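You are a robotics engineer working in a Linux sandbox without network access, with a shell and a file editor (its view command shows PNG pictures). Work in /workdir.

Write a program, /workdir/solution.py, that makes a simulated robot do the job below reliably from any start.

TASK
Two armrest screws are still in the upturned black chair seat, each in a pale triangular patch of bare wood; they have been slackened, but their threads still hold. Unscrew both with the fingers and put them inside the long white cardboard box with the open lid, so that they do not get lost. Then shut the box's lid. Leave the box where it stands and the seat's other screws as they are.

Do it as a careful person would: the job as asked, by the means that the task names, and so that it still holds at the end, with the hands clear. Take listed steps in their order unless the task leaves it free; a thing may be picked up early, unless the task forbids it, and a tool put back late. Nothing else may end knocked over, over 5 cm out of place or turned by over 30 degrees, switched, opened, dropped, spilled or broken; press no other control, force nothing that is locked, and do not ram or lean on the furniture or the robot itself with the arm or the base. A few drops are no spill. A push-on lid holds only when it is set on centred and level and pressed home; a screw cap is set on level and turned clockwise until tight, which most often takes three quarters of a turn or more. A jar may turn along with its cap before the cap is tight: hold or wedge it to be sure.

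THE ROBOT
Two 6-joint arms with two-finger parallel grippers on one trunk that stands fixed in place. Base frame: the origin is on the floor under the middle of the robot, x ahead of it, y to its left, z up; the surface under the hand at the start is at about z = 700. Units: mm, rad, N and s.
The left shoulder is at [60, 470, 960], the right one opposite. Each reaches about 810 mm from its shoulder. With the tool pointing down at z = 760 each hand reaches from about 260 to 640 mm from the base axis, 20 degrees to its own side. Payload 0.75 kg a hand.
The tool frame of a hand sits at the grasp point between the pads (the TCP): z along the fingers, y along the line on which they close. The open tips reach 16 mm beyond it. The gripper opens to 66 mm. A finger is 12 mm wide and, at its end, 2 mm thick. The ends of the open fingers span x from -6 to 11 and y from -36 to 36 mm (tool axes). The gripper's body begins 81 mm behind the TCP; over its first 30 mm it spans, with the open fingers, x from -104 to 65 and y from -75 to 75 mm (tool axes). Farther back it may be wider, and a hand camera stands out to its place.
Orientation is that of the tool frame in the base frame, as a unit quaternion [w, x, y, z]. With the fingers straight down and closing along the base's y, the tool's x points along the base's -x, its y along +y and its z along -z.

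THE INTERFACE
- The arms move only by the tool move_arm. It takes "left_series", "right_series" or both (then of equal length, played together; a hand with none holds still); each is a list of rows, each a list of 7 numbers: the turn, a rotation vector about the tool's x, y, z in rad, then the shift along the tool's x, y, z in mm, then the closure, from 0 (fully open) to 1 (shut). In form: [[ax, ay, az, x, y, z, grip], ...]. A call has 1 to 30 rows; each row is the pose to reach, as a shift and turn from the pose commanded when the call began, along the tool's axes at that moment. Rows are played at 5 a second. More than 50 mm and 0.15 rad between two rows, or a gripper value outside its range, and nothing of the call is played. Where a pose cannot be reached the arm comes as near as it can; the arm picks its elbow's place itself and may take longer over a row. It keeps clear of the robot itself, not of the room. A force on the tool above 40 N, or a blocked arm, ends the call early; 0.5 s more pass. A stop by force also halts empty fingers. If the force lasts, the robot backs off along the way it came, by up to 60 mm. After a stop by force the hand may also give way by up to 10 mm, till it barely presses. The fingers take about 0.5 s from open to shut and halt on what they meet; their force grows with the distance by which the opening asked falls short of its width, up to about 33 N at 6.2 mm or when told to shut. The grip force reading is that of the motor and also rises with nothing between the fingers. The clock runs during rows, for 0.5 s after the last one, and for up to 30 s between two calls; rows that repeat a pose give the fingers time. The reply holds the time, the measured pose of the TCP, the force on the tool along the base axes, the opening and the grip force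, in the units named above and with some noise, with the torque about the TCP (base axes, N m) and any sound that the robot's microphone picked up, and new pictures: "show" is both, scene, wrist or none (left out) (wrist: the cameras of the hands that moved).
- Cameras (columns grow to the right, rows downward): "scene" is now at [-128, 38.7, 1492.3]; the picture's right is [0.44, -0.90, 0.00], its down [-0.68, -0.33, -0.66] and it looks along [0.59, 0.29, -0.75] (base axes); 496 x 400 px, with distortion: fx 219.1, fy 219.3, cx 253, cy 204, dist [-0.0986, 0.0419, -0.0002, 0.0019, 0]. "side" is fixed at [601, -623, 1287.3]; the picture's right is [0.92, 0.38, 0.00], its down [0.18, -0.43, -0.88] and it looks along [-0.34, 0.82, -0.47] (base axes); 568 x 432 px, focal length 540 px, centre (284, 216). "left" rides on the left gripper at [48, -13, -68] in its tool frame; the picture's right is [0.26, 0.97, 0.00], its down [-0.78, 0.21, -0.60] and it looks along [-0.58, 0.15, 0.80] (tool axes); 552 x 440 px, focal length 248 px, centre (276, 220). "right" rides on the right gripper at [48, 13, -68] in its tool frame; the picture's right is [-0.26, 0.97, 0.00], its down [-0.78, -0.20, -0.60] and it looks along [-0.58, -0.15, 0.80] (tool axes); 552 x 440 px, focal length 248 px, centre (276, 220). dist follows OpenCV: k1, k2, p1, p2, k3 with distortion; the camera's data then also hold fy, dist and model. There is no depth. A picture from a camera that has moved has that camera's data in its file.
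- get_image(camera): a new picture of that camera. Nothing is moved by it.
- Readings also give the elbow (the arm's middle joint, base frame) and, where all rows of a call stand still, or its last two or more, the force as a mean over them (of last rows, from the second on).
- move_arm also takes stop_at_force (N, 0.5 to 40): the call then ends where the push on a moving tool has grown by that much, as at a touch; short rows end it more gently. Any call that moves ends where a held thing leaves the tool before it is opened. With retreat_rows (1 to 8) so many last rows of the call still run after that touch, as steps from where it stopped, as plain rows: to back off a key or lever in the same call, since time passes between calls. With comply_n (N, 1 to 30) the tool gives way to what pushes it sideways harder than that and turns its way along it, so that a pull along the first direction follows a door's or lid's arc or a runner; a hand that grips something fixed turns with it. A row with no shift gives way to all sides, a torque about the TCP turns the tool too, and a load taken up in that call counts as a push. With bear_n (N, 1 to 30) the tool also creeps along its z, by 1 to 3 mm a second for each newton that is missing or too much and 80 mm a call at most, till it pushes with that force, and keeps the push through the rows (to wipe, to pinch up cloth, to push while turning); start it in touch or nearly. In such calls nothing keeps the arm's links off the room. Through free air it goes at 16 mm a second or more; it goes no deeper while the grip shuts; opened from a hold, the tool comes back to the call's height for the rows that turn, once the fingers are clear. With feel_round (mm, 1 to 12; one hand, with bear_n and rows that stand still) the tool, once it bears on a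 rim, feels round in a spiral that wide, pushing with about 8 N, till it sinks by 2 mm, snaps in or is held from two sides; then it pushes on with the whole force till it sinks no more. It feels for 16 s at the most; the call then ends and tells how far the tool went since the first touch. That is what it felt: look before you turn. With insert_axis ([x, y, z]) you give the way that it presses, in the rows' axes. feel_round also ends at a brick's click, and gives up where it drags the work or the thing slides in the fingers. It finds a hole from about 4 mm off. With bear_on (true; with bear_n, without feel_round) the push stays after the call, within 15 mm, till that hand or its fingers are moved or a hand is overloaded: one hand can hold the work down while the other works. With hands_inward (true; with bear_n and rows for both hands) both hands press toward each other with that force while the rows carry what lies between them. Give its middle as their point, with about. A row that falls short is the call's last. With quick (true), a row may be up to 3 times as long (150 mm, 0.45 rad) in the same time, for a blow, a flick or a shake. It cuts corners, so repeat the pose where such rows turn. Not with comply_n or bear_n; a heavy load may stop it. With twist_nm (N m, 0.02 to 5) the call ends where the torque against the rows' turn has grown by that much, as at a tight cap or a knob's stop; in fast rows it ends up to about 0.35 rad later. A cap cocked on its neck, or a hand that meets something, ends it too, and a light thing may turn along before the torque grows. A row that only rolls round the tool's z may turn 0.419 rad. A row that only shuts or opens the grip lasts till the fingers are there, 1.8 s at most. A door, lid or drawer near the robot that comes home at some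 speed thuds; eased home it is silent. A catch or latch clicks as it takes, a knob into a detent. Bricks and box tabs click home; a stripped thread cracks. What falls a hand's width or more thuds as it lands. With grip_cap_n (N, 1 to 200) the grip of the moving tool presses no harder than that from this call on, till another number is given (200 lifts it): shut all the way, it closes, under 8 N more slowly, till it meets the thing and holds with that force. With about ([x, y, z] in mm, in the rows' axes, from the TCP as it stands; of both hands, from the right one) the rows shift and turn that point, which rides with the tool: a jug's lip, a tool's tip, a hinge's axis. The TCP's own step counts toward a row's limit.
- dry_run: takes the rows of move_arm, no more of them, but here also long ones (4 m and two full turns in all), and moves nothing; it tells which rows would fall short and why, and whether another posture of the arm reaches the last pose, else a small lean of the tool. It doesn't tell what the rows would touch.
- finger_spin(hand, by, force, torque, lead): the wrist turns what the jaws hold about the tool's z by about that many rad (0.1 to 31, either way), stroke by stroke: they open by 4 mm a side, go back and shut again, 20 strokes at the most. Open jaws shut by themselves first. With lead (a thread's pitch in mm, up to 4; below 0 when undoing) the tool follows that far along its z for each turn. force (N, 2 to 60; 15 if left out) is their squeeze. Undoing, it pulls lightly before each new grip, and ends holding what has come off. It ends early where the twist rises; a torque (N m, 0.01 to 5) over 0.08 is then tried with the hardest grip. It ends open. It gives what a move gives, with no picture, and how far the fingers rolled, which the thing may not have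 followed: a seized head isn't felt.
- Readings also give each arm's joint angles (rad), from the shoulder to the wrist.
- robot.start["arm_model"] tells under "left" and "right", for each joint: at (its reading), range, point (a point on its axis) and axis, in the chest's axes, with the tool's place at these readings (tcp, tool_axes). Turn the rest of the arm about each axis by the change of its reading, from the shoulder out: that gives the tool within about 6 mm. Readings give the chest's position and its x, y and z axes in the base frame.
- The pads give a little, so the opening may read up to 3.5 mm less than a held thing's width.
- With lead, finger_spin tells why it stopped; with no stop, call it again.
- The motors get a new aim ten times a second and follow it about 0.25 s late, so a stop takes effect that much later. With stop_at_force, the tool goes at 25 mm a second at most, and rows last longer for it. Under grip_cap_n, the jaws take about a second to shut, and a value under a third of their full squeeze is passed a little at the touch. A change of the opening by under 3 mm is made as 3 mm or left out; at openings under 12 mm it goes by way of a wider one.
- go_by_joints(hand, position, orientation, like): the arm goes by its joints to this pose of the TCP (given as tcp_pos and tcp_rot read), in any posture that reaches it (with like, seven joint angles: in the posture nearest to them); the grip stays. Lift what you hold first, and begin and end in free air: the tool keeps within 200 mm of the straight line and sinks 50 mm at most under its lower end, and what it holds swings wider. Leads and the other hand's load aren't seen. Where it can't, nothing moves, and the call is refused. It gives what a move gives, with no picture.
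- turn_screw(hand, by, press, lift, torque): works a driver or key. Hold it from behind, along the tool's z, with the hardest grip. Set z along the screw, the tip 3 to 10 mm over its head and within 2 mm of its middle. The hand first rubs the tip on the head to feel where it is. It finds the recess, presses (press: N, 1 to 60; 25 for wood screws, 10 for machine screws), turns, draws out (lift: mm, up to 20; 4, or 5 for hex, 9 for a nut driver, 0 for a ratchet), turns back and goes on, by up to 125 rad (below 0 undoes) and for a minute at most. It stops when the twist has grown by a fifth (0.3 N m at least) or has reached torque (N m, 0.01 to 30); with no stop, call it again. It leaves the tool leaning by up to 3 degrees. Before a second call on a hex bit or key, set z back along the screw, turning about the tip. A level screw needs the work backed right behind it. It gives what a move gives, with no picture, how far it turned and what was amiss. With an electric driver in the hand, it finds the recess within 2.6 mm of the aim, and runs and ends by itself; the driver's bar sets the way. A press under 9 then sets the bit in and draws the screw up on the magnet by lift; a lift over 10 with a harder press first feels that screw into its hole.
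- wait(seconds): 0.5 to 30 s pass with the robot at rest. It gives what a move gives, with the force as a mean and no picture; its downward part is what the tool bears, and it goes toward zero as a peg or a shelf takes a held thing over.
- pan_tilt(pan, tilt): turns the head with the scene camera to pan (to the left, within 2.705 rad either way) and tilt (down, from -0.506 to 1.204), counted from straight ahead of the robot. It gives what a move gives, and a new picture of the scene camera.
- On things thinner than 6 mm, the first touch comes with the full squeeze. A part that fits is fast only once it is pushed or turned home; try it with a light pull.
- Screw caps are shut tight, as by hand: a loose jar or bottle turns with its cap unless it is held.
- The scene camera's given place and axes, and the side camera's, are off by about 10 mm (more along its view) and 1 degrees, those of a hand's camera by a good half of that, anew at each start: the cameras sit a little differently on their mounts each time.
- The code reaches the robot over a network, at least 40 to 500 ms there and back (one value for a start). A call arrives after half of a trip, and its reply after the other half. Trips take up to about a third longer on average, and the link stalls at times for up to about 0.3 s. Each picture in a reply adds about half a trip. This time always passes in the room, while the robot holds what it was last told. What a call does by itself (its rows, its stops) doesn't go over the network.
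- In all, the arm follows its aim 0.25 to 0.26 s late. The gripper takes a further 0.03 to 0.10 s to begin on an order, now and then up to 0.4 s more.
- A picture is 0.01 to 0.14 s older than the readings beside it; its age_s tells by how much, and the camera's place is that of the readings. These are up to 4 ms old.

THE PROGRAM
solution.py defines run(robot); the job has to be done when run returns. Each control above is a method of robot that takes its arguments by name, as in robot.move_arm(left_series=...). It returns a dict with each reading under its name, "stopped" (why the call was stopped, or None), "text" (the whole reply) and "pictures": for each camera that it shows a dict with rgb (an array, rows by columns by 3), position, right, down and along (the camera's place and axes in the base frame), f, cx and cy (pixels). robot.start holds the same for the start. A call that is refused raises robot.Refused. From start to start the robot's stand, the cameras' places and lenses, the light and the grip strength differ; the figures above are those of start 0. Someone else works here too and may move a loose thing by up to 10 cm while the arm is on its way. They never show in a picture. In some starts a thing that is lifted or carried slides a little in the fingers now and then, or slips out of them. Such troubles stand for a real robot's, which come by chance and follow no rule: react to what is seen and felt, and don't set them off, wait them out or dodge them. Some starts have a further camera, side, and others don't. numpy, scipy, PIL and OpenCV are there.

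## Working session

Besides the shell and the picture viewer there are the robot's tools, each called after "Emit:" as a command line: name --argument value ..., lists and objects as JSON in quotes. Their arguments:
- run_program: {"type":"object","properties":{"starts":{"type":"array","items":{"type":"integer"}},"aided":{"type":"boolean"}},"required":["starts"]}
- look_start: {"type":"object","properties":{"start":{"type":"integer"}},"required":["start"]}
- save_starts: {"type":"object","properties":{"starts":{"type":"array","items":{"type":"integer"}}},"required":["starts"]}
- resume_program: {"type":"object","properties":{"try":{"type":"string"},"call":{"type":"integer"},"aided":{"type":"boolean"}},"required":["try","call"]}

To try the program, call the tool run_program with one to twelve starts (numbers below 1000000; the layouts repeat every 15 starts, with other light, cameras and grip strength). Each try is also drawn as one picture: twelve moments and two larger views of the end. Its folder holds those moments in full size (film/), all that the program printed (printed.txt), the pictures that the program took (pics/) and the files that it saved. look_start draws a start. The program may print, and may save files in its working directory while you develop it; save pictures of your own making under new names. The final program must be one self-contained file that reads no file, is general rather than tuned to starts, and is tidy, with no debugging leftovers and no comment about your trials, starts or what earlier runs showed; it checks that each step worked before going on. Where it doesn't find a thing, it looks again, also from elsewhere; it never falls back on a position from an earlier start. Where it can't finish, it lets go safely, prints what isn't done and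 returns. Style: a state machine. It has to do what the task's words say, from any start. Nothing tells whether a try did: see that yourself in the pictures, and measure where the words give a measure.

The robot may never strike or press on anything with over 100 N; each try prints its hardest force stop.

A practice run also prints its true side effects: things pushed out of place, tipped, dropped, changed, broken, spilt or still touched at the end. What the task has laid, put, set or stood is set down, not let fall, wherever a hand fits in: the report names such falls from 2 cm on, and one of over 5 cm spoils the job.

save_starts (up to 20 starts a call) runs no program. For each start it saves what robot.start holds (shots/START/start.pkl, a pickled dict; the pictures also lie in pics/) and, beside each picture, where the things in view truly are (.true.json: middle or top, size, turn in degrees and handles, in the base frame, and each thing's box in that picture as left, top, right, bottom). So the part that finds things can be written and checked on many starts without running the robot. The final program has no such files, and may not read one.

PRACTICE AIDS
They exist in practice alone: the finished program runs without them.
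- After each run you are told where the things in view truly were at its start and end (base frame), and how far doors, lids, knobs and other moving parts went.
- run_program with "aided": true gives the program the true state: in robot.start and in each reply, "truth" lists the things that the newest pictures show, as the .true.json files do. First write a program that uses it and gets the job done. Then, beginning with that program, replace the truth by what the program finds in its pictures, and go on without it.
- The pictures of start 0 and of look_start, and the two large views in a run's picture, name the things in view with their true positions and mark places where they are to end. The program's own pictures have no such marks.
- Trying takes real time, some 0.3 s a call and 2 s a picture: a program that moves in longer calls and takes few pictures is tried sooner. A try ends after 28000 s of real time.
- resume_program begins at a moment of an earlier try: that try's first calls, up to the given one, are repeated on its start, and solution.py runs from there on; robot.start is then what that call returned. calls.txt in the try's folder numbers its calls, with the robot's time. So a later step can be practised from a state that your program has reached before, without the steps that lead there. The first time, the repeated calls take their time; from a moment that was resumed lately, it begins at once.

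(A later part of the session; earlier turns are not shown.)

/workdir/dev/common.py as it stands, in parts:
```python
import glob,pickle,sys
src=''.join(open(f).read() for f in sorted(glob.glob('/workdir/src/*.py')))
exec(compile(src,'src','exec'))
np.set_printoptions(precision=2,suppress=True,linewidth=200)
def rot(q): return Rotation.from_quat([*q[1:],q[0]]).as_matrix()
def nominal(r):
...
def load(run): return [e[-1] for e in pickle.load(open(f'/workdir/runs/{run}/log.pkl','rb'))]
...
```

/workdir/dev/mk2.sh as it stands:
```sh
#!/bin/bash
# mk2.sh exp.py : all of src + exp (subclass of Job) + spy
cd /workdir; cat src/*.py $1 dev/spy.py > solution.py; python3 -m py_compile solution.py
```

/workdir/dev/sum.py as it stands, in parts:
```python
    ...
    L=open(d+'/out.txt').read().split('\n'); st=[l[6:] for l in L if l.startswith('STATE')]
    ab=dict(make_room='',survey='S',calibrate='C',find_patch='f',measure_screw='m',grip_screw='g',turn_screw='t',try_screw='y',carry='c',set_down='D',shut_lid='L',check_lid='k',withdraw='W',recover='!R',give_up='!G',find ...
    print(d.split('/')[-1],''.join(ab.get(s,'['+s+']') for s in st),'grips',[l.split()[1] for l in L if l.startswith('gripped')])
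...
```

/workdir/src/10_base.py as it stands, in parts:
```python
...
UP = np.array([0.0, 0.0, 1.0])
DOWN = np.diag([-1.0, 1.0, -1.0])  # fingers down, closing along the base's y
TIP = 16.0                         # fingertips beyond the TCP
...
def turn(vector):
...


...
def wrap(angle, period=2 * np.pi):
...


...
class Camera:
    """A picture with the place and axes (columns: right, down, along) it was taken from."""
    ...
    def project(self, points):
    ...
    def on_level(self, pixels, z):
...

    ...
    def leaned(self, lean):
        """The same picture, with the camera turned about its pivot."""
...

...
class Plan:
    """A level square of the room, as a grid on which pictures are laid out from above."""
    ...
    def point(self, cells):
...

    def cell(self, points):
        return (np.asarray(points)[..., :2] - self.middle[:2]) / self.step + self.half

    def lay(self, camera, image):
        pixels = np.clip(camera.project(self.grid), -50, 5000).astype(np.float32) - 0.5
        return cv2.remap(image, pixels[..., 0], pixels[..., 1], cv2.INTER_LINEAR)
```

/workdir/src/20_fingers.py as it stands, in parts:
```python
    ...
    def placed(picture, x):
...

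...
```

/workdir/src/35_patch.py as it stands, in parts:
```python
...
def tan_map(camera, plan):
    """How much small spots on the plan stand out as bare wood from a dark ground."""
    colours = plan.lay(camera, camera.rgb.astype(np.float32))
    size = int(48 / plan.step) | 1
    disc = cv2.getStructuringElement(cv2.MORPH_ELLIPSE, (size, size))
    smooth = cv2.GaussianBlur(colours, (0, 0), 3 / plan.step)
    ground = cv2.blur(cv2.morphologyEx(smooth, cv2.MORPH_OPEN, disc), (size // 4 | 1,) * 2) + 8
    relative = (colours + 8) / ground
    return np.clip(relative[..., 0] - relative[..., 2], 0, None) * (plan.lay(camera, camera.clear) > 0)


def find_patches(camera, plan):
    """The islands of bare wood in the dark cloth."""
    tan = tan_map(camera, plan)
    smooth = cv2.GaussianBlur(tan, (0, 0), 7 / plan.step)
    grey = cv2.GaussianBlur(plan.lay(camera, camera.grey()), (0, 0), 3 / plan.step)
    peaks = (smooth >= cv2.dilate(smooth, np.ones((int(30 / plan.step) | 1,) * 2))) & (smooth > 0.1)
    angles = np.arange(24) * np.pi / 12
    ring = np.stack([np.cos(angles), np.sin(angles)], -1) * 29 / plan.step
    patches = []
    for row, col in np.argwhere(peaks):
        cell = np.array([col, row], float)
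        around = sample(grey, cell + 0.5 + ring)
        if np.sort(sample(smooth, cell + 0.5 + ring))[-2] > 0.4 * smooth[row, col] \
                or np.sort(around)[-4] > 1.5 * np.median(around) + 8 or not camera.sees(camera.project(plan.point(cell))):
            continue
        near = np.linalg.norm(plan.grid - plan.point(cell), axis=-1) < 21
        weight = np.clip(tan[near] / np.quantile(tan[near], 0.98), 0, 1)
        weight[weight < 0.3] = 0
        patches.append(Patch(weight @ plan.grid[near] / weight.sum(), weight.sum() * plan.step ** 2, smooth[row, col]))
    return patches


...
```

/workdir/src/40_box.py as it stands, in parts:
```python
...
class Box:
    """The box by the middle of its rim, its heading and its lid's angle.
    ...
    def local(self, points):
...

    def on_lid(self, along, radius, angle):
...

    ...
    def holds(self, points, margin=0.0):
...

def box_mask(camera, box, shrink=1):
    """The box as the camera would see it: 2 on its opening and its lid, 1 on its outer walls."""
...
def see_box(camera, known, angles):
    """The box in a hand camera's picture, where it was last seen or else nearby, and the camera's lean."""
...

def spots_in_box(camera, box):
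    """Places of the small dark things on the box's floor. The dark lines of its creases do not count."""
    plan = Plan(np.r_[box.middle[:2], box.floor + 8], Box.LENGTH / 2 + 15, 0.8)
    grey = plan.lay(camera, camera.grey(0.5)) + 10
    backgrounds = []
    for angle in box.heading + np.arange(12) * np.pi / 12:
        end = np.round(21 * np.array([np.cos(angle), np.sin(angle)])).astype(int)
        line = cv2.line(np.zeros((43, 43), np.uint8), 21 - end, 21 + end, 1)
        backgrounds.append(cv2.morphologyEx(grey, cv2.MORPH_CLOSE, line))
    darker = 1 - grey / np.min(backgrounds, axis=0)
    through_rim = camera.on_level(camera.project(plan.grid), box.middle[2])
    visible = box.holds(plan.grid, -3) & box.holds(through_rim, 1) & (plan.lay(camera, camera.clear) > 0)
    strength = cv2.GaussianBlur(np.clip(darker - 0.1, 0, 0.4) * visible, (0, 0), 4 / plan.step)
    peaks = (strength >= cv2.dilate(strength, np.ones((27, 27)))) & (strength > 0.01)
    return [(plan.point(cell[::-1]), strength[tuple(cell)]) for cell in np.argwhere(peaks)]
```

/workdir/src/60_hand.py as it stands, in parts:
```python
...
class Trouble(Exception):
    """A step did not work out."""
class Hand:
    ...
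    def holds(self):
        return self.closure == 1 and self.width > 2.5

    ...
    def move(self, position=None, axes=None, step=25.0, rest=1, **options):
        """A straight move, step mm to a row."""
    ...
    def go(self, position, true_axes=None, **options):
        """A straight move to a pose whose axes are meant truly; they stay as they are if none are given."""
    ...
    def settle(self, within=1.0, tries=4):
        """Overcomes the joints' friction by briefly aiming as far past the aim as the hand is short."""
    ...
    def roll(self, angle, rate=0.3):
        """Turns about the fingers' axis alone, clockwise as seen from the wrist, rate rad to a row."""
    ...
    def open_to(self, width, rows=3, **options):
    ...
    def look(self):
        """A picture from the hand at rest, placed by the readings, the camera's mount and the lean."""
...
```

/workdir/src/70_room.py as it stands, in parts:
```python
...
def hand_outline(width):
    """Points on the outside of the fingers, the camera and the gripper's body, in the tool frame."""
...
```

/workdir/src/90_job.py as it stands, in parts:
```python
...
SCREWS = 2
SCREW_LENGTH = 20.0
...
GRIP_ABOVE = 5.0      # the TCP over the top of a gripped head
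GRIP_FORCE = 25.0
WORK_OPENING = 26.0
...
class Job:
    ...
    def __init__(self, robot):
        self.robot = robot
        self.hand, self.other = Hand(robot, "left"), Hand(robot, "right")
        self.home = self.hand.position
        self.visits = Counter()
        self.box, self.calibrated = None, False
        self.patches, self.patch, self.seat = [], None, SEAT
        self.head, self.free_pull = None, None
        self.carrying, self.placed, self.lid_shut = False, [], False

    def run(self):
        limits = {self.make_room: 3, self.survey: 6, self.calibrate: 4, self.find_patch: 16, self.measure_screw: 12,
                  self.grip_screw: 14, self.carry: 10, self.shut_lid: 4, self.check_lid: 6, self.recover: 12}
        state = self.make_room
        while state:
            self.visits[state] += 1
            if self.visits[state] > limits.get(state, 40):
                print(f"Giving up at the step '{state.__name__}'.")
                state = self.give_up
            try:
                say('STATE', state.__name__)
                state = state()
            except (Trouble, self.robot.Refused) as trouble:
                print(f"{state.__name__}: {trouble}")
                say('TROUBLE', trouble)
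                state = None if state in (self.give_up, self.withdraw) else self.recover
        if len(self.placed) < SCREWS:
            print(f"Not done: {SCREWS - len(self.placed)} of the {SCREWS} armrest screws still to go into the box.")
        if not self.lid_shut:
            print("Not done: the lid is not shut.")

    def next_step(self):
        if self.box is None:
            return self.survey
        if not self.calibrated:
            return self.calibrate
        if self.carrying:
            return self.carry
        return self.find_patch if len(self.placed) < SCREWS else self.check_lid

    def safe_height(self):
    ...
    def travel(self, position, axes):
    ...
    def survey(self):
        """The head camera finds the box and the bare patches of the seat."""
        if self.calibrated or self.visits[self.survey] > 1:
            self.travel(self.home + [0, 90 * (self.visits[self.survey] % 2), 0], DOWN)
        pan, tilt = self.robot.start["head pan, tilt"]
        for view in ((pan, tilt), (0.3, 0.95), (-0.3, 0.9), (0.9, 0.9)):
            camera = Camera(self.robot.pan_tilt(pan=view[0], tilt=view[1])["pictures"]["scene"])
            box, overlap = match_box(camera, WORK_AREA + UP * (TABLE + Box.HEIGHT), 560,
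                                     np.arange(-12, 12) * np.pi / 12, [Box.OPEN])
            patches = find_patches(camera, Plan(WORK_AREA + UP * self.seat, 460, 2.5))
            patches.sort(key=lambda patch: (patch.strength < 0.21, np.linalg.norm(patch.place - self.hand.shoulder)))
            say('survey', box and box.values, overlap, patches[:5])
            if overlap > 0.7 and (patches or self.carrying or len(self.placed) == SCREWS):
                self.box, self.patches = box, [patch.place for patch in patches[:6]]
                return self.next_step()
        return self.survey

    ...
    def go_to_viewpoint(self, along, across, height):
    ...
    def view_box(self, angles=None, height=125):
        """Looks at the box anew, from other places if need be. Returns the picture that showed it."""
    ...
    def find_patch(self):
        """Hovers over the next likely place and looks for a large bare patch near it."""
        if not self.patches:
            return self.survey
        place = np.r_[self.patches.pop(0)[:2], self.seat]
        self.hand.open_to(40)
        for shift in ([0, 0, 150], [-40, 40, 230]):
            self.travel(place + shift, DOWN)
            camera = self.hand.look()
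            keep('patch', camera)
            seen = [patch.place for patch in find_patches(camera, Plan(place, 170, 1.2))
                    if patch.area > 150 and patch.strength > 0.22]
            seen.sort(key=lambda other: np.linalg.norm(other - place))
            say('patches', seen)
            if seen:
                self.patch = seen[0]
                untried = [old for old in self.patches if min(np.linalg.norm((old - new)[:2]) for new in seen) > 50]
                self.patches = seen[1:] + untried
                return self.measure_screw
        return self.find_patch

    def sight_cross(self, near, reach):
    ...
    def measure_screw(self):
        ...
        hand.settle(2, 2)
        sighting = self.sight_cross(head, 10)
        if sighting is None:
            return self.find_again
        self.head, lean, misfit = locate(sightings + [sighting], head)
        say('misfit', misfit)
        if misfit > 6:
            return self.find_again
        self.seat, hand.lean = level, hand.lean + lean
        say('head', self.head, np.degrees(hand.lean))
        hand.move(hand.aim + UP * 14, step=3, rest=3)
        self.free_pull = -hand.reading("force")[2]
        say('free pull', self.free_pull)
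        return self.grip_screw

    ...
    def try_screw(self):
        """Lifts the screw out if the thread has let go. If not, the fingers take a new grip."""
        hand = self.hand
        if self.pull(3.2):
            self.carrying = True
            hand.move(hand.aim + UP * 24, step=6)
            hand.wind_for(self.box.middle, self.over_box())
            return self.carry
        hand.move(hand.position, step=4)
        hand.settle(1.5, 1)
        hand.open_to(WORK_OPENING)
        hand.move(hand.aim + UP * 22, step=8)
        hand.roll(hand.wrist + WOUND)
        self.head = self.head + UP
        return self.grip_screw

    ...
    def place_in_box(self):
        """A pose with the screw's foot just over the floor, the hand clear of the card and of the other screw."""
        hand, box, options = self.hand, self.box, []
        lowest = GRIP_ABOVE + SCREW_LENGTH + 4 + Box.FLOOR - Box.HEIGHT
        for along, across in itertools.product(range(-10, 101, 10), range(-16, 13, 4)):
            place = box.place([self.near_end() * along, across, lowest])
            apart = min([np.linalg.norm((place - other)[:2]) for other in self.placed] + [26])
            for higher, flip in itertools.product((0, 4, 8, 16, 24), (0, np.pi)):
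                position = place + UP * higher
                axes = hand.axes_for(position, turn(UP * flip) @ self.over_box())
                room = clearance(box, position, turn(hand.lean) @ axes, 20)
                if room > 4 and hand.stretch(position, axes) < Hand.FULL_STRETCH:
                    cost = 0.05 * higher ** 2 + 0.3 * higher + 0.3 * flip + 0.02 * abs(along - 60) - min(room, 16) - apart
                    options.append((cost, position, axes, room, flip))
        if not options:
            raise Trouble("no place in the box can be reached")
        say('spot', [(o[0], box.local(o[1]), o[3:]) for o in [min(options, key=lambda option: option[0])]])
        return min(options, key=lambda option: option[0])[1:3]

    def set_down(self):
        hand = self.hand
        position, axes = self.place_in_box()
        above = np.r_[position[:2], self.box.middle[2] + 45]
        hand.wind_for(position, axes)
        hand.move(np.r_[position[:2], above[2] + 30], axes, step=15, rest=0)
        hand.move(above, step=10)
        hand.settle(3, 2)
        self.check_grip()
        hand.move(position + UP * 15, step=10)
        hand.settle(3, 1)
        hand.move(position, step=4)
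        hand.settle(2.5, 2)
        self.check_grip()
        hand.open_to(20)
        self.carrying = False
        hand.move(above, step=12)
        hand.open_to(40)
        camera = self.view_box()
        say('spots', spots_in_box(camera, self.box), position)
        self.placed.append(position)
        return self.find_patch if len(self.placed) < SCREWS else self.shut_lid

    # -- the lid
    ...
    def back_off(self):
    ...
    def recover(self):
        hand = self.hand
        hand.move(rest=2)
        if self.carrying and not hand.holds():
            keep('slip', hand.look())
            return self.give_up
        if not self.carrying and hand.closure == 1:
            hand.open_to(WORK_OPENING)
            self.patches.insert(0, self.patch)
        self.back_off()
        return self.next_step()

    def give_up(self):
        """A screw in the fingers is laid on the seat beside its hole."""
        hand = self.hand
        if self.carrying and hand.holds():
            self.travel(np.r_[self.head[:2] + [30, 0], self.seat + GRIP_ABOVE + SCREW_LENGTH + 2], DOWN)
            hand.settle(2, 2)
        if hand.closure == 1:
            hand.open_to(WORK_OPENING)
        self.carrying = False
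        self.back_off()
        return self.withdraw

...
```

View /tmp/m.png

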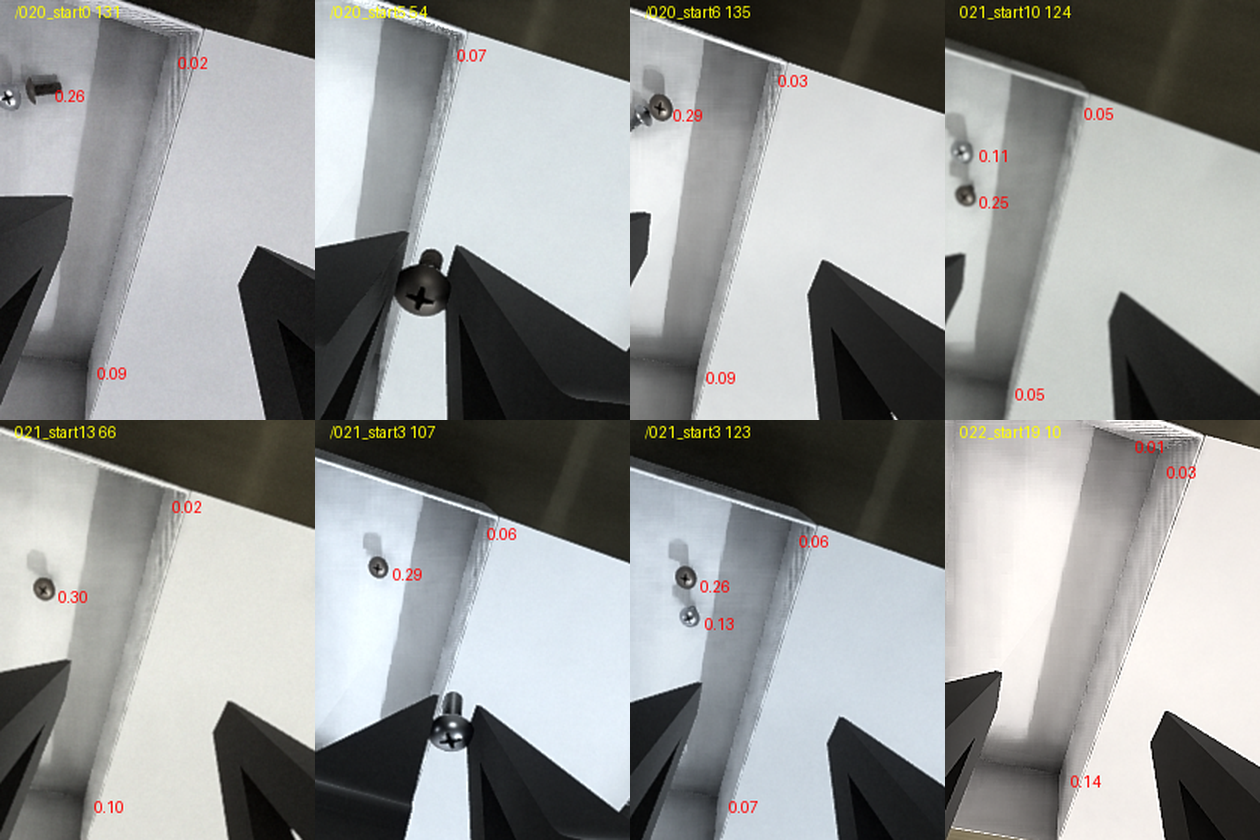

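```bash
cd /workdir && grep -n "\.cell(" src/*.py; python3 - <<'E'
p='src/10_base.py'
s=open(p).read()
old=s[s.index("    def cell(self, points):"):s.index("    def lay(self, camera, image):")]
s=s.replace(old,'''    def distance(self, point):
        return np.linalg.norm((self.grid - point)[..., :2], axis=-1)

    def blur(self, image, width):
        return cv2.GaussianBlur(image.astype(np.float32), (0, 0), width / self.step)

    def disc(self, across):
        return cv2.getStructuringElement(cv2.MORPH_ELLIPSE, (int(across / self.step) | 1,) * 2)

''')
open(p,'w').write(s)

p='src/35_patch.py'
s=open(p).read()
s=s.replace('''    size = int(48 / plan.step) | 1
    disc = cv2.getStructuringElement(cv2.MORPH_ELLIPSE, (size, size))
    smooth = cv2.GaussianBlur(colours, (0, 0), 3 / plan.step)
    ground = cv2.blur(cv2.morphologyEx(smooth, cv2.MORPH_OPEN, disc), (size // 4 | 1,) * 2) + 8
''','''    disc = plan.disc(48)
    ground = cv2.blur(cv2.morphologyEx(plan.blur(colours, 3), cv2.MORPH_OPEN, disc), (len(disc) // 4 | 1,) * 2) + 8
''')
s=s.replace("smooth = cv2.GaussianBlur(tan, (0, 0), 7 / plan.step)","smooth = plan.blur(tan, 7)")
s=s.replace("grey = cv2.GaussianBlur(plan.lay(camera, camera.grey()), (0, 0), 3 / plan.step)","grey = plan.blur(plan.lay(camera, camera.grey()), 3)")
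s=s.replace("near = np.linalg.norm(plan.grid - plan.point(cell), axis=-1) < 21","near = plan.distance(plan.point(cell)) < 21")
open(p,'w').write(s)

p='src/40_box.py'
s=open(p).read()
i=s.index('def spots_in_box')
s=s[:i]+'''def spot_in_box(camera, box, known):
    """A small dark thing on the box's floor other than the known ones (all in the box's axes), or None."""
    plan = Plan(np.r_[box.middle[:2], box.floor + 8], Box.LENGTH / 2 + 15, 0.8)
    grey = plan.lay(camera, camera.grey(0.5)) + 10
    backgrounds = []  # closing along lines keeps the creases of the card and fills in what is small
    for angle in box.heading + np.arange(12) * np.pi / 12:
        end = np.round(21 * np.array([np.cos(angle), np.sin(angle)])).astype(int)
        line = cv2.line(np.zeros((43, 43), np.uint8), 21 - end, 21 + end, 1)
        backgrounds.append(cv2.morphologyEx(grey, cv2.MORPH_CLOSE, line))
    darker = 1 - grey / np.min(backgrounds, axis=0)
    through_rim = camera.on_level(camera.project(plan.grid), box.middle[2])
    corner = np.all(abs(box.local(plan.grid)[..., :2]) > np.array([Box.LENGTH, Box.WIDTH]) / 2 - 20, axis=-1)
    searched = box.holds(plan.grid, -3) & box.holds(through_rim, 1) & ~corner & (plan.lay(camera, camera.clear) > 0)
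    for place in known:
        searched &= plan.distance(box.place(place)) > 12
    strength = plan.blur(np.clip(darker - 0.1, 0, 0.4) * searched, 4)
    say('spot strength', round(strength.max(), 3))
    return box.local(plan.grid.reshape(-1, 3)[strength.argmax()]) if strength.max() > 0.055 else None
'''
open(p,'w').write(s)
E
cat > src/50_fallen.py <<'E'


# ---------------------------------------------------------------- seeing a screw that has fallen on the seat

Fallen = namedtuple("Fallen", "place heading")


def marks_on_cloth(camera, plan, box):
    """How the colours on the plan stand out from their surroundings, and where these are the seat's dark cloth."""
    colours = plan.lay(camera, camera.rgb)
    ground = np.log(cv2.medianBlur(colours, len(plan.disc(45))) + np.float32(15))
    free = camera.clear * (cv2.dilate(box_mask(camera, box), np.ones((21, 21))) == 0)
    seen = plan.lay(camera, free) > 0
    cloth = np.median(ground[seen & (plan.distance(plan.middle) < 60)], axis=0) if seen.any() else 0
    tint = ground - cloth
    on_cloth = seen & (abs(tint[..., 0] - tint[..., 2]) < 0.15) & (tint.mean(2) < 0.7)
    return np.log(plan.blur(colours, 1) + 15) - ground, cv2.erode(on_cloth.astype(np.uint8), plan.disc(8)) > 0


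def find_fallen(before, now, plan, box, searched):
    """The small thing that a picture shows on the cloth and an earlier one did not, or None."""
    (old, old_cloth), (new, new_cloth) = marks_on_cloth(before, plan, box), marks_on_cloth(now, plan, box)
    old, rim = old * old_cloth[..., None], int(12 / plan.step)
    match = cv2.matchTemplate(np.clip(old, -0.5, 0.5),
                              np.clip(new * new_cloth[..., None], -0.5, 0.5)[rim:-rim, rim:-rim], cv2.TM_CCORR)
    shift = rim - np.array(np.unravel_index(match.argmax(), match.shape))
    old, old_cloth = np.roll(old, shift, (0, 1)), np.roll(old_cloth, shift, (0, 1))
    slack = plan.disc(4)
    change = np.maximum(new - cv2.dilate(old, slack), cv2.erode(old, slack) - new).max(2)
    change = np.clip(change - 0.03, 0, 0.15) / 0.15 * (old_cloth & new_cloth & searched)
    strength = plan.blur(change, 4)
    say('fallen strength', round(strength.max(), 3), shift)
    if strength.max() < 0.2:
        return None
    place = plan.grid.reshape(-1, 3)[strength.argmax()]
    for reach in (17, 14):
        near = plan.distance(place) < reach
        place = np.average(plan.grid[near], axis=0, weights=change[near])
    long_axis = np.linalg.eigh(np.cov(plan.grid[near][:, :2].T, aweights=change[near]))[1][:, 1]
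    return Fallen(place, np.arctan2(long_axis[1], long_axis[0]))
E
cat >> src/70_room.py <<'E'


def clearance_behind(box, position, axes, width):
    """How far a hand that works on the seat stays from the edge of the open lid."""
    beyond = box.local(position + hand_outline(width) @ axes.T) - box.local(box.on_lid(0, Box.LID, box.angle))
    return beyond[:, 1:].max(1).min()
E
python3 - <<'E'
p='/workdir/src/90_job.py'
s=open(p).read()
def rep(a,b,n=1):
    global s
    assert s.count(a)==n,(a,s.count(a))
    s=s.replace(a,b)
rep('''        self.head, self.free_pull = None, None
        self.carrying, self.placed, self.lid_shut = False, [], False
''','''        self.head, self.free_pull = None, None
        self.before, self.seat_lean, self.fallen = None, None, None
        self.hang = None      # how far the screw in the fingers reaches beyond the TCP, if there is one
        self.missing = False  # a screw has left the fingers and has not been seen since
        self.placed, self.lost, self.lid_shut = [], 0, False

    @property
    def carrying(self):
        return self.hang is not None

    @property
    def screws_left(self):
        return SCREWS - len(self.placed) - self.lost
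''')
rep('''            print(f"Not done: {SCREWS - len(self.placed)} of the {SCREWS} armrest screws still to go into the box.")''',
'''            print(f"Not done: {SCREWS - len(self.placed)} of the {SCREWS} armrest screws not seen in the box.")''')
rep('''        return self.find_patch if len(self.placed) < SCREWS else self.check_lid
''','''        if self.missing:
            return self.check_box
        return self.find_patch if self.screws_left else self.check_lid
''')
rep('''np.arange(-12, 12) * np.pi / 12, [Box.OPEN])''','''np.arange(-12, 12) * np.pi / 12, angles)''')
rep('''        pan, tilt = self.robot.start["head pan, tilt"]
        for view in ((pan, tilt), (0.3''','''        angles = [Box.OPEN, Box.SHUT] if self.visits[self.shut_lid] else [Box.OPEN]
        for view in (self.robot.start["head pan, tilt"], (0.3''')
rep('''(patches or self.carrying or len(self.placed) == SCREWS)''','''(patches or self.carrying or self.missing or not self.screws_left)''')
rep('''                self.patch = seen[0]
''','''                self.patch, self.before = seen[0], camera
''')
rep('''        self.seat, hand.lean = level, hand.lean + lean
''','''        hand.lean = self.seat_lean = hand.lean + lean
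        self.seat, self.before = level, self.before.leaned(lean)
''')
rep('''            self.carrying = True
            hand.move(hand.aim + UP * 24, step=6)''','''            self.hang = GRIP_ABOVE + SCREW_LENGTH
            hand.move(hand.aim + UP * 24, step=6)''')
rep('''        lowest = GRIP_ABOVE + SCREW_LENGTH + 4 + Box.FLOOR - Box.HEIGHT
''','''        lowest = self.hang + 4 + Box.FLOOR - Box.HEIGHT
''')
rep('''np.linalg.norm((place - other)[:2]) for other in self.placed]''','''np.linalg.norm((place - box.place(other))[:2]) for other in self.placed]''')
rep('''        self.carrying = False
        hand.move(above, step=12)
        hand.open_to(40)
        camera = self.view_box()
        say('spots', spots_in_box(camera, self.box), position)
        self.placed.append(position)
        return self.find_patch if len(self.placed) < SCREWS else self.shut_lid
''','''        self.hang, self.missing = None, True
        hand.move(above, step=12)
        return self.check_box

    def seen_in_box(self, camera):
        spot = spot_in_box(camera, self.box, self.placed)
        say('spot in box', spot)
        if spot is not None:
            self.placed.append(spot)
            self.missing = False
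        return not self.missing

    def check_box(self):
        """The screw counts as put away once it is seen on the box's floor."""
        self.hand.open_to(40)
        if not self.seen_in_box(self.view_box()):
            return self.search_seat
        return self.find_patch if self.screws_left else self.shut_lid

    # -- a screw that has slipped out of the fingers

    def sight_fallen(self, near, reach):
        plan = Plan(np.r_[near[:2], self.seat + 3], max(reach, 60), 1.0)
        searched = (plan.distance(near) < reach) & (plan.distance(self.head) > 11)
        for patch in self.patches:
            searched &= plan.distance(patch) > 22
        camera = self.hand.look()
        keep('fallen', self.before, camera, self.before.clear, camera.clear, plan, self.box.values, searched)
        self.fallen = find_fallen(self.before, camera, plan, self.box, searched)
        say('fallen', self.fallen)
        if self.fallen:
            self.fallen = self.fallen._replace(place=camera.on_level(camera.project(self.fallen.place), self.seat + 8))
        return self.fallen

    def search_seat(self):
        """Compares the seat with its picture from before the screw came out. The screw may also be back in its hole."""
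        self.hand.lean = self.seat_lean
        for shift in ([0, 0, 0], [0, -70, -10], [0, 70, -10]):
            self.travel(self.before.pivot + shift, DOWN)
            if self.sight_fallen(self.head, 220) and self.visits[self.pick_up] < 6:
                return self.pick_up
        self.travel(self.head + UP * 60, DOWN)
        if self.sight_cross(self.head, 18):
            self.missing = False
            return self.measure_screw
        return self.search_box

    def search_box(self):
        """Looks into the parts of the box that the fingers or its walls have hidden."""
        self.view_box()
        for along, across in ((85, -5), (20, 15)):
            self.go_to_viewpoint(along, across, 110)
            camera = self.hand.look()
            seen = see_box(camera, self.box, [Box.OPEN])
            keep('box2', camera)
            self.box, lean = seen or (self.box, np.zeros(3))
            if self.seen_in_box(camera.leaned(lean)):
                return self.next_step()
        print("A screw has slipped out of the fingers and could not be found again.")
        self.missing, self.lost = False, self.lost + 1
        return self.next_step()

    def over_fallen(self):
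        """Tool axes that close across the fallen screw as nearly as the open lid leaves room for."""
        position = np.r_[self.fallen.place[:2], self.seat + TIP]
        heading = wrap(self.fallen.heading, np.pi)
        for askew, flip in itertools.product((0, 0.4, -0.4, 0.8, -0.8, 1.2, -1.2), (0, np.pi)):
            axes = turn(UP * (heading + askew + flip)) @ DOWN
            if clearance_behind(self.box, position, axes, WORK_OPENING) > 5:
                return axes
        return None

    def pick_up(self):
        """Takes the screw off the cloth, after a second look from close by."""
        hand, axes = self.hand, self.over_fallen()
        if axes is None:
            return self.search_box
        hand.open_to(WORK_OPENING + 4)
        self.travel(self.fallen.place + UP * 55, axes)
        hand.settle(2, 2)
        if not self.sight_fallen(self.fallen.place, 28):
            return self.search_seat
        for above, within in ((24, 1.5), (5, 1.5)):
            hand.go(np.r_[self.fallen.place[:2], self.seat + TIP + above], step=6)
            hand.settle(within, 3)
        hand.move(hand.aim - UP * 7, step=3, rest=2)
        hand.open_to(0, rows=5, grip_cap_n=GRIP_FORCE)
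        say('picked', hand.width)
        if not hand.holds():
            raise Trouble("the fingers missed the fallen screw")
        self.hang, self.missing = TIP, False
        hand.move(hand.aim + UP * 30, step=6)
        return self.carry
''')
rep('''        if self.carrying and not hand.holds():
            keep('slip', hand.look())
            return self.give_up
        if not self.carrying and hand.closure == 1:
            hand.open_to(WORK_OPENING)
            self.patches.insert(0, self.patch)
''','''        if self.carrying and not hand.holds():
            self.hang, self.missing = None, True
        elif not self.carrying and hand.closure == 1:
            hand.open_to(WORK_OPENING)
            if not self.missing:
                self.patches.insert(0, self.patch)
''')
rep('''self.seat + GRIP_ABOVE + SCREW_LENGTH + 2], DOWN)''','''self.seat + self.hang + 2], DOWN)''')
rep('''        self.carrying = False
        self.back_off()''','''        self.hang = None
        self.back_off()''')
open(p,'w').write(s)
p='/workdir/src/60_hand.py'
s=open(p).read()
rep("self.width > 2.5","self.width > 1.5")
open(p,'w').write(s)
E
cat > dev/e14.py <<'E'

class Slip(Job):
    """lets each screw go once, somewhere on its way"""
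    def survey(self):
        if not hasattr(self,'rng'):
            self.rng=np.random.default_rng(int(self.robot.start['pictures']['left']['rgb'][::50,::50].sum())); self.slips=0
        return super().survey()
    def carry(self):
        if self.hang>TIP and self.slips<=len(self.placed)+self.lost:
            self.slips+=1
            hand=self.hand; rng=self.rng; hole=self.head.copy(); u=rng.random()
            if u<0.25: p=hand.aim.copy(); tilt=rng.normal(0,0.06,3)
            else:
                p=np.r_[hole[0]+rng.uniform(-5,25), rng.uniform(self.box.middle[1]+200,hole[1]+10), self.safe_height()]; tilt=rng.normal(0,0.25,3)
                self.travel(p,DOWN)
            hand.move(p,turn(tilt*[1,1,0])@hand.aim_axes); hand.open_to(30); hand.open_to(0,rows=5); hand.move(p,turn(-tilt*[1,1,0])@hand.aim_axes)
            say('DROP',p,tilt)
        return super().carry()
def run(robot): Slip(robot).run()
E
sed -i 's/keep(.fallen., self.before, camera, self.before.clear, camera.clear, plan, /keep("fallen", self.before, camera, self.before.clear, camera.clear, (plan.middle, plan.half), /' src/90_job.py
sed -i "s/find_again='a'/find_again='a',check_box='b',search_seat='?S',search_box='?B',pick_up='P'/" dev/sum.py
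cat >> dev/common.py <<'E'
LOG=[]
def say(*a): LOG.append(a)
def keep(*a): pass
E
dev/mk2.sh dev/e14.py
cat > dev/t12.py <<'E'
import sys; sys.path.insert(0,'/workdir/dev')
from common import *
D=pickle.load(open('/tmp/boxpics.pkl','rb')); tp=[];fp=[]
for name,idx,cam,clear,bv,S,w in D:
    c=Camera(**cam); c.clear=clear; b=Box(bv); known=[]
    for k in range(len(S)+1):
        p=spot_in_box(c,b,known); v=LOG[-1][1]
        if k<len(S):
            tp.append(v)
            if p is None: print('MISS',name,idx,v); break
            if min(np.linalg.norm((p-s)[:2]) for s in S)>12: print('FAR',name,idx,p,S)
            known.append(p)
        else:
            fp.append(v)
            if v>0.03: print('FP',name,idx,v,p,S)
print(np.sort(tp)[:20]); print(np.sort(fp)[-15:])
E
python3 dev/t12.py
```

```text
FP /020_start6 67 0.048 None [array([-87.,   1., -28.])]
FP /020_start6 117 0.038 None [array([-87.,   1., -28.])]
FP 021_start10 63 0.04 None [array([-50.,   2., -28.])]
FP 021_start10 109 0.038 None [array([-50.,   2., -28.])]
FP 021_start11 198 0.054 None [array([-57.,  -2., -28.]), array([-93.,   1., -33.])]
FP 021_start13 122 0.031 None [array([-89.,   4., -28.]), array([-58.,  -1., -28.])]
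FP 021_start14 144 0.036 None [array([-70.,  -1., -28.]), array([-43., -13., -28.])]
FP 021_start15 141 0.035 None [array([-76.,  -2., -28.]), array([-51.,   5., -28.])]
FP /021_start3 107 0.037 None [array([-74.,  -1., -28.])]
[0.07 0.09 0.09 0.1  0.11 0.11 0.11 0.12 0.12 0.14 0.14 0.17 0.17 0.18 0.19 0.23 0.25 0.25 0.25 0.25]
[0.03 0.03 0.03 0.03 0.03 0.03 0.03 0.04 0.04 0.04 0.04 0.04 0.04 0.05 0.05]
```

```bash
cd /workdir && cat > dev/t14.py <<'E'
import sys; sys.path.insert(0,'/workdir/dev')
from common import *
import common,re
D=pickle.load(open('/tmp/boxpics.pkl','rb'))
base=open('/workdir/src/40_box.py').read(); base=base[base.index('def spot_in_box'):]
for expr in ["np.clip(darker - 0.1, 0, 0.4)","np.clip(darker - 0.2, 0, 0.3)","np.clip(darker - 0.25, 0, 0.2)","np.clip(darker - 0.3, 0, 0.15)",
             "np.clip(darker - 0.1, 0, 0.4)*np.clip(cv2.morphologyEx(darker,cv2.MORPH_GRADIENT,plan.disc(4))*2.5,0,1)",
             "np.clip(cv2.morphologyEx(darker,cv2.MORPH_GRADIENT,plan.disc(4))-0.2,0,0.2)"]:
    g=dict(vars(common)); exec(base.replace("np.clip(darker - 0.1, 0, 0.4)",expr).replace("> 0.055","> 0"),g); f=g['spot_in_box']
    tp=[];fp=[]
    for name,idx,cam,clear,bv,S,w in D:
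        c=Camera(**cam); c.clear=clear; b=Box(bv); known=[]
        for k in range(len(S)+1):
            p=f(c,b,known); v=LOG[-1][1]
            if k<len(S): tp.append(v); known.append(p)
            else: fp.append(v)
    print(expr); print('  ',np.sort(tp)[:8]*100, np.sort(fp)[-6:]*100)
E
python3 dev/t14.py
```

```text
np.clip(darker - 0.1, 0, 0.4)
   [ 6.7  8.6  8.7 10.3 10.8 10.9 11.1 11.8] [3.7 3.8 3.8 4.  4.8 5.4]
np.clip(darker - 0.2, 0, 0.3)
   [3.2 3.8 3.9 4.7 5.1 5.2 5.8 6. ] [0.4 0.6 0.8 1.5 1.7 3. ]
np.clip(darker - 0.25, 0, 0.2)
   [2.  2.  2.2 2.6 2.8 3.1 3.3 3.9] [0.  0.1 0.5 0.8 1.1 2.3]
np.clip(darker - 0.3, 0, 0.15)
   [0.9 1.2 1.4 1.5 1.6 1.6 1.8 2.4] [0.  0.  0.3 0.5 0.7 1.6]
np.clip(darker - 0.1, 0, 0.4)*np.clip(cv2.morphologyEx(darker,cv2.MORPH_GRADIENT,plan.disc(4))*2.5,0,1)
   [ 6.   6.8  7.1  8.3  8.4  8.4  9.1 10.1] [1.  1.  1.1 1.1 1.2 3.2]
np.clip(cv2.morphologyEx(darker,cv2.MORPH_GRADIENT,plan.disc(4))-0.2,0,0.2)
   [6.8 8.2 9.  9.1 9.1 9.3 9.4 9.6] [4.2 4.2 4.2 4.4 5.7 5.9]
```

```bash
cd /workdir && python3 - <<'E'
p='src/40_box.py'
s=open(p).read()
s=s.replace('''    strength = plan.blur(np.clip(darker - 0.1, 0, 0.4) * searched, 4)
''','''    crisp = np.clip(2.5 * cv2.morphologyEx(darker, cv2.MORPH_GRADIENT, plan.disc(4)), 0, 1)  # unlike a shadow
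    strength = plan.blur(np.clip(darker - 0.1, 0, 0.4) * crisp * searched, 4)
''').replace("> 0.055 else","> 0.036 else")
open(p,'w').write(s)
E
python3 dev/t12.py; dev/mk2.sh dev/e14.py
```

```text
FP 021_start11 198 0.032 None [array([-57.,  -2., -28.]), array([-93.,   1., -33.])]
[0.06 0.07 0.07 0.08 0.08 0.08 0.09 0.1  0.1  0.1  0.11 0.11 0.12 0.15 0.16 0.18 0.18 0.19 0.19 0.19]
[0.01 0.01 0.01 0.01 0.01 0.01 0.01 0.01 0.01 0.01 0.01 0.01 0.01 0.01 0.03]
```

Emit:
run_program --starts '[0,1,2,3]' --aided true

```text
start 0: the program ran to its end; ended at 473 s after 288 calls; force stops 0; side effects: none; picture: runs/024_start0/film.png
truly, at the start (base frame, mm): chair seat middle [463.0, 246.0, 728.0], turned -90.0 degrees; long white box lid middle [350.0, 29.0, 814.0], turned to 150.0 degrees (shut 0.0, open 150.0); armrest screw middle [287.0, 195.0, 762.0], turned -90.0 degrees; armrest screw middle [287.0, 310.0, 762.0], turned -90.0 degrees; plate screw middle [393.0, 160.0, 750.0], turned -90.0 degrees; plate screw middle [393.0, 365.0, 750.0], turned -90.0 degrees; long white box middle [350.0, -80.0, 742.0], turned 0.0 degrees; plate screw middle [535.0, 160.0, 750.0], turned -90.0 degrees; plate screw middle [535.0, 365.0, 750.0], turned -90.0 degrees
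truly, at the end (base frame, mm): chair seat middle [462.0, 246.0, 728.0], turned -90.0 degrees; long white box lid middle [350.0, -82.0, 785.0], turned to -0.0 degrees (shut 0.0, open 150.0); armrest screw middle [292.0, 192.0, 760.0], turned 81.0 degrees; corner screw middle [299.0, 76.0, 750.0], turned -90.0 degrees; plate screw middle [534.0, 160.0, 750.0], turned -90.0 degrees; plate screw middle [535.0, 365.0, 750.0], turned -90.0 degrees
truly, parts that move: long white box lid turns from 0 (shut) to 150 (open) degrees: 150 at the start, -0 to 150 on the way, -0 at the end; tilt lock lever slides from 0 (shut) to 20 (open) mm: 0 at the start, 0 to 0 on the way, 0 at the end
carry: the screw has slipped out
carry: the screw has slipped out
A screw has slipped out of the fingers and could not be found again.
Not done: 1 of the 2 armrest screws not seen in the box.

start 1: the program ran to its end; ended at 317 s after 186 calls; force stops 0; side effects: none; picture: runs/024_start1/film.png
truly, at the start (base frame, mm): chair seat middle [513.0, 346.0, 728.0], turned -90.0 degrees; long white box lid middle [400.0, 129.0, 814.0], turned to 150.0 degrees (shut 0.0, open 150.0); long white box middle [400.0, 20.0, 742.0], turned 0.0 degrees; armrest screw middle [337.0, 295.0, 762.0], turned -90.0 degrees; plate screw middle [443.0, 260.0, 750.0], turned -90.0 degrees; armrest screw middle [337.0, 410.0, 762.0], turned -90.0 degrees
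truly, at the end (base frame, mm): chair seat middle [512.0, 346.0, 728.0], turned -90.0 degrees; long white box lid middle [400.0, 18.0, 785.0], turned to -0.0 degrees (shut 0.0, open 150.0); corner screw middle [350.0, 176.0, 750.0], turned -90.0 degrees; long white box middle [400.0, 20.0, 742.0], turned 0.0 degrees
truly, parts that move: long white box lid turns from 0 (shut) to 150 (open) degrees: 150 at the start, -0 to 150 on the way, -0 at the end; tilt lock lever slides from 0 (shut) to 20 (open) mm: 0 at the start, 0 to 0 on the way, 0 at the end
carry: the screw has slipped out
carry: the screw has slipped out

start 2: the program ran to its end; ended at 257 s after 152 calls; force stops 0; side effects: arm screw was dropped, not set down; arm screw was dropped, not set down; picture: runs/024_start2/film.png
truly, at the start (base frame, mm): chair seat middle [513.0, 296.0, 728.0], turned -90.0 degrees; long white box lid middle [400.0, 79.0, 814.0], turned to 150.0 degrees (shut 0.0, open 150.0); long white box middle [400.0, -30.0, 742.0], turned 0.0 degrees; corner screw middle [350.0, 126.0, 750.0], turned -90.0 degrees; armrest screw middle [337.0, 245.0, 762.0], turned -90.0 degrees; armrest screw middle [337.0, 360.0, 762.0], turned -90.0 degrees; plate screw middle [443.0, 210.0, 750.0], turned -90.0 degrees; plate screw middle [443.0, 415.0, 750.0], turned -90.0 degrees; plate screw middle [585.0, 210.0, 750.0], turned -90.0 degrees; plate screw middle [585.0, 415.0, 750.0], turned -90.0 degrees
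truly, at the end (base frame, mm): chair seat middle [513.0, 296.0, 728.0], turned -90.0 degrees; long white box lid middle [400.0, -32.0, 785.0], turned to -0.0 degrees (shut 0.0, open 150.0); armrest screw middle [325.0, 190.0, 761.0], turned 82.0 degrees; plate screw middle [443.0, 415.0, 750.0], turned -90.0 degrees; corner screw middle [350.0, 126.0, 750.0], turned -90.0 degrees; plate screw middle [585.0, 210.0, 750.0], turned -90.0 degrees; plate screw middle [585.0, 415.0, 750.0], turned -90.0 degrees
truly, parts that move: long white box lid turns from 0 (shut) to 150 (open) degrees: 150 at the start, -0 to 150 on the way, -0 at the end; tilt lock lever slides from 0 (shut) to 20 (open) mm: 0 at the start, 0 to 0 on the way, 0 at the end
carry: the screw has slipped out
carry: the screw has slipped out

start 3: the program ran to its end; ended at 340 s after 205 calls; force stops 0; side effects: arm screw was dropped, not set down; arm screw was dropped, not set down; picture: runs/024_start3/film.png
truly, at the start (base frame, mm): chair seat middle [462.0, 246.0, 728.0], turned -90.0 degrees; long white box lid middle [350.0, 29.0, 814.0], turned to 150.0 degrees (shut 0.0, open 150.0); long white box middle [350.0, -80.0, 742.0], turned 0.0 degrees; corner screw middle [300.0, 76.0, 750.0], turned -90.0 degrees; armrest screw middle [287.0, 195.0, 762.0], turned -90.0 degrees; armrest screw middle [287.0, 310.0, 762.0], turned -90.0 degrees; plate screw middle [393.0, 160.0, 750.0], turned -90.0 degrees; plate screw middle [393.0, 365.0, 750.0], turned -90.0 degrees; plate screw middle [535.0, 160.0, 750.0], turned -90.0 degrees; plate screw middle [535.0, 365.0, 750.0], turned -90.0 degrees
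truly, at the end (base frame, mm): chair seat middle [462.0, 246.0, 728.0], turned -90.0 degrees; long white box lid middle [350.0, -84.0, 785.0], turned to -0.0 degrees (shut 0.0, open 150.0); plate screw middle [392.0, 161.0, 750.0], turned -90.0 degrees; plate screw middle [392.0, 366.0, 750.0], turned -90.0 degrees; corner screw middle [299.0, 77.0, 750.0], turned -90.0 degrees; plate screw middle [534.0, 160.0, 750.0], turned -90.0 degrees; plate screw middle [534.0, 365.0, 750.0], turned -90.0 degrees
truly, parts that move: long white box lid turns from 0 (shut) to 150 (open) degrees: 150 at the start, -0 to 150 on the way, -0 at the end; tilt lock lever slides from 0 (shut) to 20 (open) mm: 0 at the start, 0 to 0 on the way, 0 at the end
carry: the screw has slipped out
carry: the screw has slipped out
pick_up: stopped in row 5 (left hand): the held thing left the tool; the commanded pose is now the measured one
set_down: stopped in row 12 (left hand): the held thing left the tool; the commanded pose is now the measured one
```

```bash
cd /workdir && python3 dev/sum.py 024 | grep -v "^  " ; for s in 0 1 2 3; do echo == $s; grep -E "^(DROP|fallen|picked|spot in|spot str|STATE (search|pick))|thud" runs/024_start$s/out.txt | sed -E 's/Fallen\(place=array//; s/heading=np.float64//; s/^ *#([0-9]+) .*(screw\[.*)/  #\1 \2/' | cut -c1-130; done
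```

```text
024_start0 SCfmgtyc!Rb?SP?SP?SP?SP?SP?SP?SmgtycDbfmgtyc!Rb?S?BkLkW grips ['11.1', '12.6', '11.1']
024_start1 SCfmgtyc!Rb?SPcDbfmgtyc!Rb?SPcDbLkW grips ['12.5', '12.5']
024_start2 SCfmgtyc!Rb?SPcDbfmgtyc!RbLkW grips ['12.5', '11.0']
024_start3 SCfmgtyc!Rb?SPcDbfmgtyc!Rb?SP!Rb?SPcD!RbLkW grips ['11.4', '10.9']
== 0
DROP [287.4 312.9 817.5] [-0.  0.  0.]
spot strength 0.005
spot in box None
STATE search_seat
fallen strength 0.436 [0 0]
fallen ([340.7, 135.6, 759.8]), (-2.707034197603652))
STATE pick_up
fallen strength 0.098 [-12  12]
fallen None
STATE search_seat
fallen strength 0.234 [0 0]
fallen ([348.9, 129.9, 759.8]), (2.920285921963907))
STATE pick_up
fallen strength 0.043 [-6  7]
fallen None
STATE search_seat
fallen strength 0.185 [0 0]
fallen None
fallen strength 0.195 [-2  3]
fallen None
fallen strength 0.333 [ 2 -4]
fallen ([278.1, 230.5, 759.8]), (2.659962599546027))
STATE pick_up
fallen strength 0.008 [-3  2]
fallen None
STATE search_seat
fallen strength 0.3 [0 0]
fallen ([348.3, 131.1, 759.8]), (2.9012757571450924))
STATE pick_up
fallen strength 0.069 [-7  7]
fallen None
STATE search_seat
fallen strength 0.214 [ 0 -1]
fallen ([282.2, 324. , 759.8]), (-2.8519550922900487))
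STATE pick_up
fallen strength 0.142 [-2 -1]
fallen None
STATE search_seat
fallen strength 0.323 [0 0]
fallen ([346.9, 136.3, 759.8]), (2.925231884116074))
STATE pick_up
fallen strength 0.107 [-10  11]
fallen None
STATE search_seat
fallen strength 0.292 [0 0]
fallen ([348.5, 130.3, 759.8]), (3.0366101825091194))
fallen strength 0.225 [-2  3]
fallen ([285.9, 327.4, 759.8]), (-2.5920049584815295))
fallen strength 0.31 [ 1 -4]
fallen ([276.2, 321.6, 759.8]), (1.5866671484909047))
spot strength 0.241
spot in box [-84.    1.5 -72. ]
DROP [288.9 198.9 823.3] [-0.  0. -0.]
spot strength 0.006
spot in box None
STATE search_seat
fallen strength 0.519 [ 1 -1]
fallen ([301.3, 192.5, 760.5]), (0.9269135449623276))
fallen strength 0.574 [-2  1]
fallen ([301.6, 190.8, 760.5]), (0.8777657542057505))
fallen strength 0.387 [ 2 -3]
fallen ([300.8, 193.9, 760.5]), (0.9842552537996888))
STATE search_box
spot strength 0.003
spot in box None
spot strength 0.004
spot in box None
  #280 screw[(266, -77, 714, 0), (292, 192, 760, 69)] lid[(350, -82, 785, -0.0)]
== 1
  #52 screw[(368, 260, 761, 76), (337, 295, 762, 0)]
DROP [340.  247.8 897.9] [-0.3  0.5 -0. ]
spot strength 0.002
spot in box None
STATE search_seat
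fallen strength 0.903 [0 1]
fallen ([358.7, 260.9, 759.2]), (-3.0866769511489247))
STATE pick_up
fallen strength 0.87 [4 7]
fallen ([362.9, 267.3, 759.2]), (-2.9480408641999887))
picked 12.2
spot strength 0.197
spot in box [-49.4  -4.6 -72. ]
  #134 screw[(345, 287, 766, 0)]
DROP [344.9 295.2 898.6] [-0.1 -0.1 -0. ]
spot strength 0.004
spot in box None
STATE search_seat
fallen strength 0.808 [0 0]
fallen ([348.9, 292.7, 759.9]), (0.8334744231304618))
STATE pick_up
fallen strength 0.633 [-1  2]
fallen ([350. , 296.7, 759.9]), (0.9844611752541493))
picked 8.2
spot strength 0.081
spot in box [-27.9  -2.  -72. ]
  #178 screw[(375, 19, 709, 76), (353, 15, 709, 76)] lid[(400, 18, 785, -0.0)]
== 2
  #50 screw[(347, 316, 761, 76), (337, 245, 762, 0)]
DROP [341.9 311.2 900.6] [0.1 0.2 0.2]
spot strength 0.002
spot in box None
STATE search_seat
fallen strength 0.928 [0 0]
fallen ([347.5, 318.1, 759.7]), (2.6384043787054177))
STATE pick_up
fallen strength 0.94 [-3  0]
fallen ([347.7, 316.7, 759.7]), (2.751087791908552))
picked 4.6
spot strength 0.202
spot in box [-48.   -0.1 -72. ]
  #132 screw[(325, 190, 761, 76), (350, -30, 709, 76)]
DROP [337.  179.5 901. ] [0.1 0.1 0.1]
spot strength 0.037
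spot in box [-60.8  -1.4 -72. ]
  #144 screw[(350, -30, 709, 76), (325, 190, 761, 76)] lid[(400, -32, 785, -0.0)]
== 3
  #48 screw[(305, 271, 761, 76), (286, 195, 762, 0)]
DROP [308.4 267.8 899.6] [-0.2 -0.1 -0.1]
spot strength 0.005
spot in box None
STATE search_seat
fallen strength 0.844 [ 0 -1]
fallen ([302.6, 276.9, 759. ]), (1.9484307158536451))
STATE pick_up
fallen strength 0.875 [0 1]
fallen ([303.3, 277.9, 759. ]), (2.060270121917073))
picked 10.9
spot strength 0.208
spot in box [-102.4    5.4  -72. ]
  #134 screw[(301, 139, 761, 76), (249, -77, 709, 76)]
DROP [298.6 142.7 899.9] [ 0.   0.1 -0.5]
spot strength 0.015
spot in box None
STATE search_seat
fallen strength 0.784 [0 0]
fallen ([304.5, 143. , 759.6]), (2.759661777013938))
STATE pick_up
fallen strength 0.8 [-1  0]
fallen ([304.5, 142.2, 759.6]), (2.891975500354495))
picked 3.6
spot strength 0.016
spot in box None
STATE search_seat
fallen strength 0.817 [0 0]
fallen ([298.9, 142.4, 759.6]), (2.535410410245171))
STATE pick_up
fallen strength 0.817 [-1  0]
fallen ([299.4, 141.7, 759.6]), (2.6985520077665845))
picked 4.4
  #187 screw[(275, -37, 709, 76), (249, -77, 709, 76)]
spot strength 0.075
spot in box [-76.6  42.7 -72. ]
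  #197 screw[(275, -39, 709, 76), (249, -79, 709, 76)] box[(350, -82, 742, 0)] lid[(350, -84, 785, -0.0)]
```

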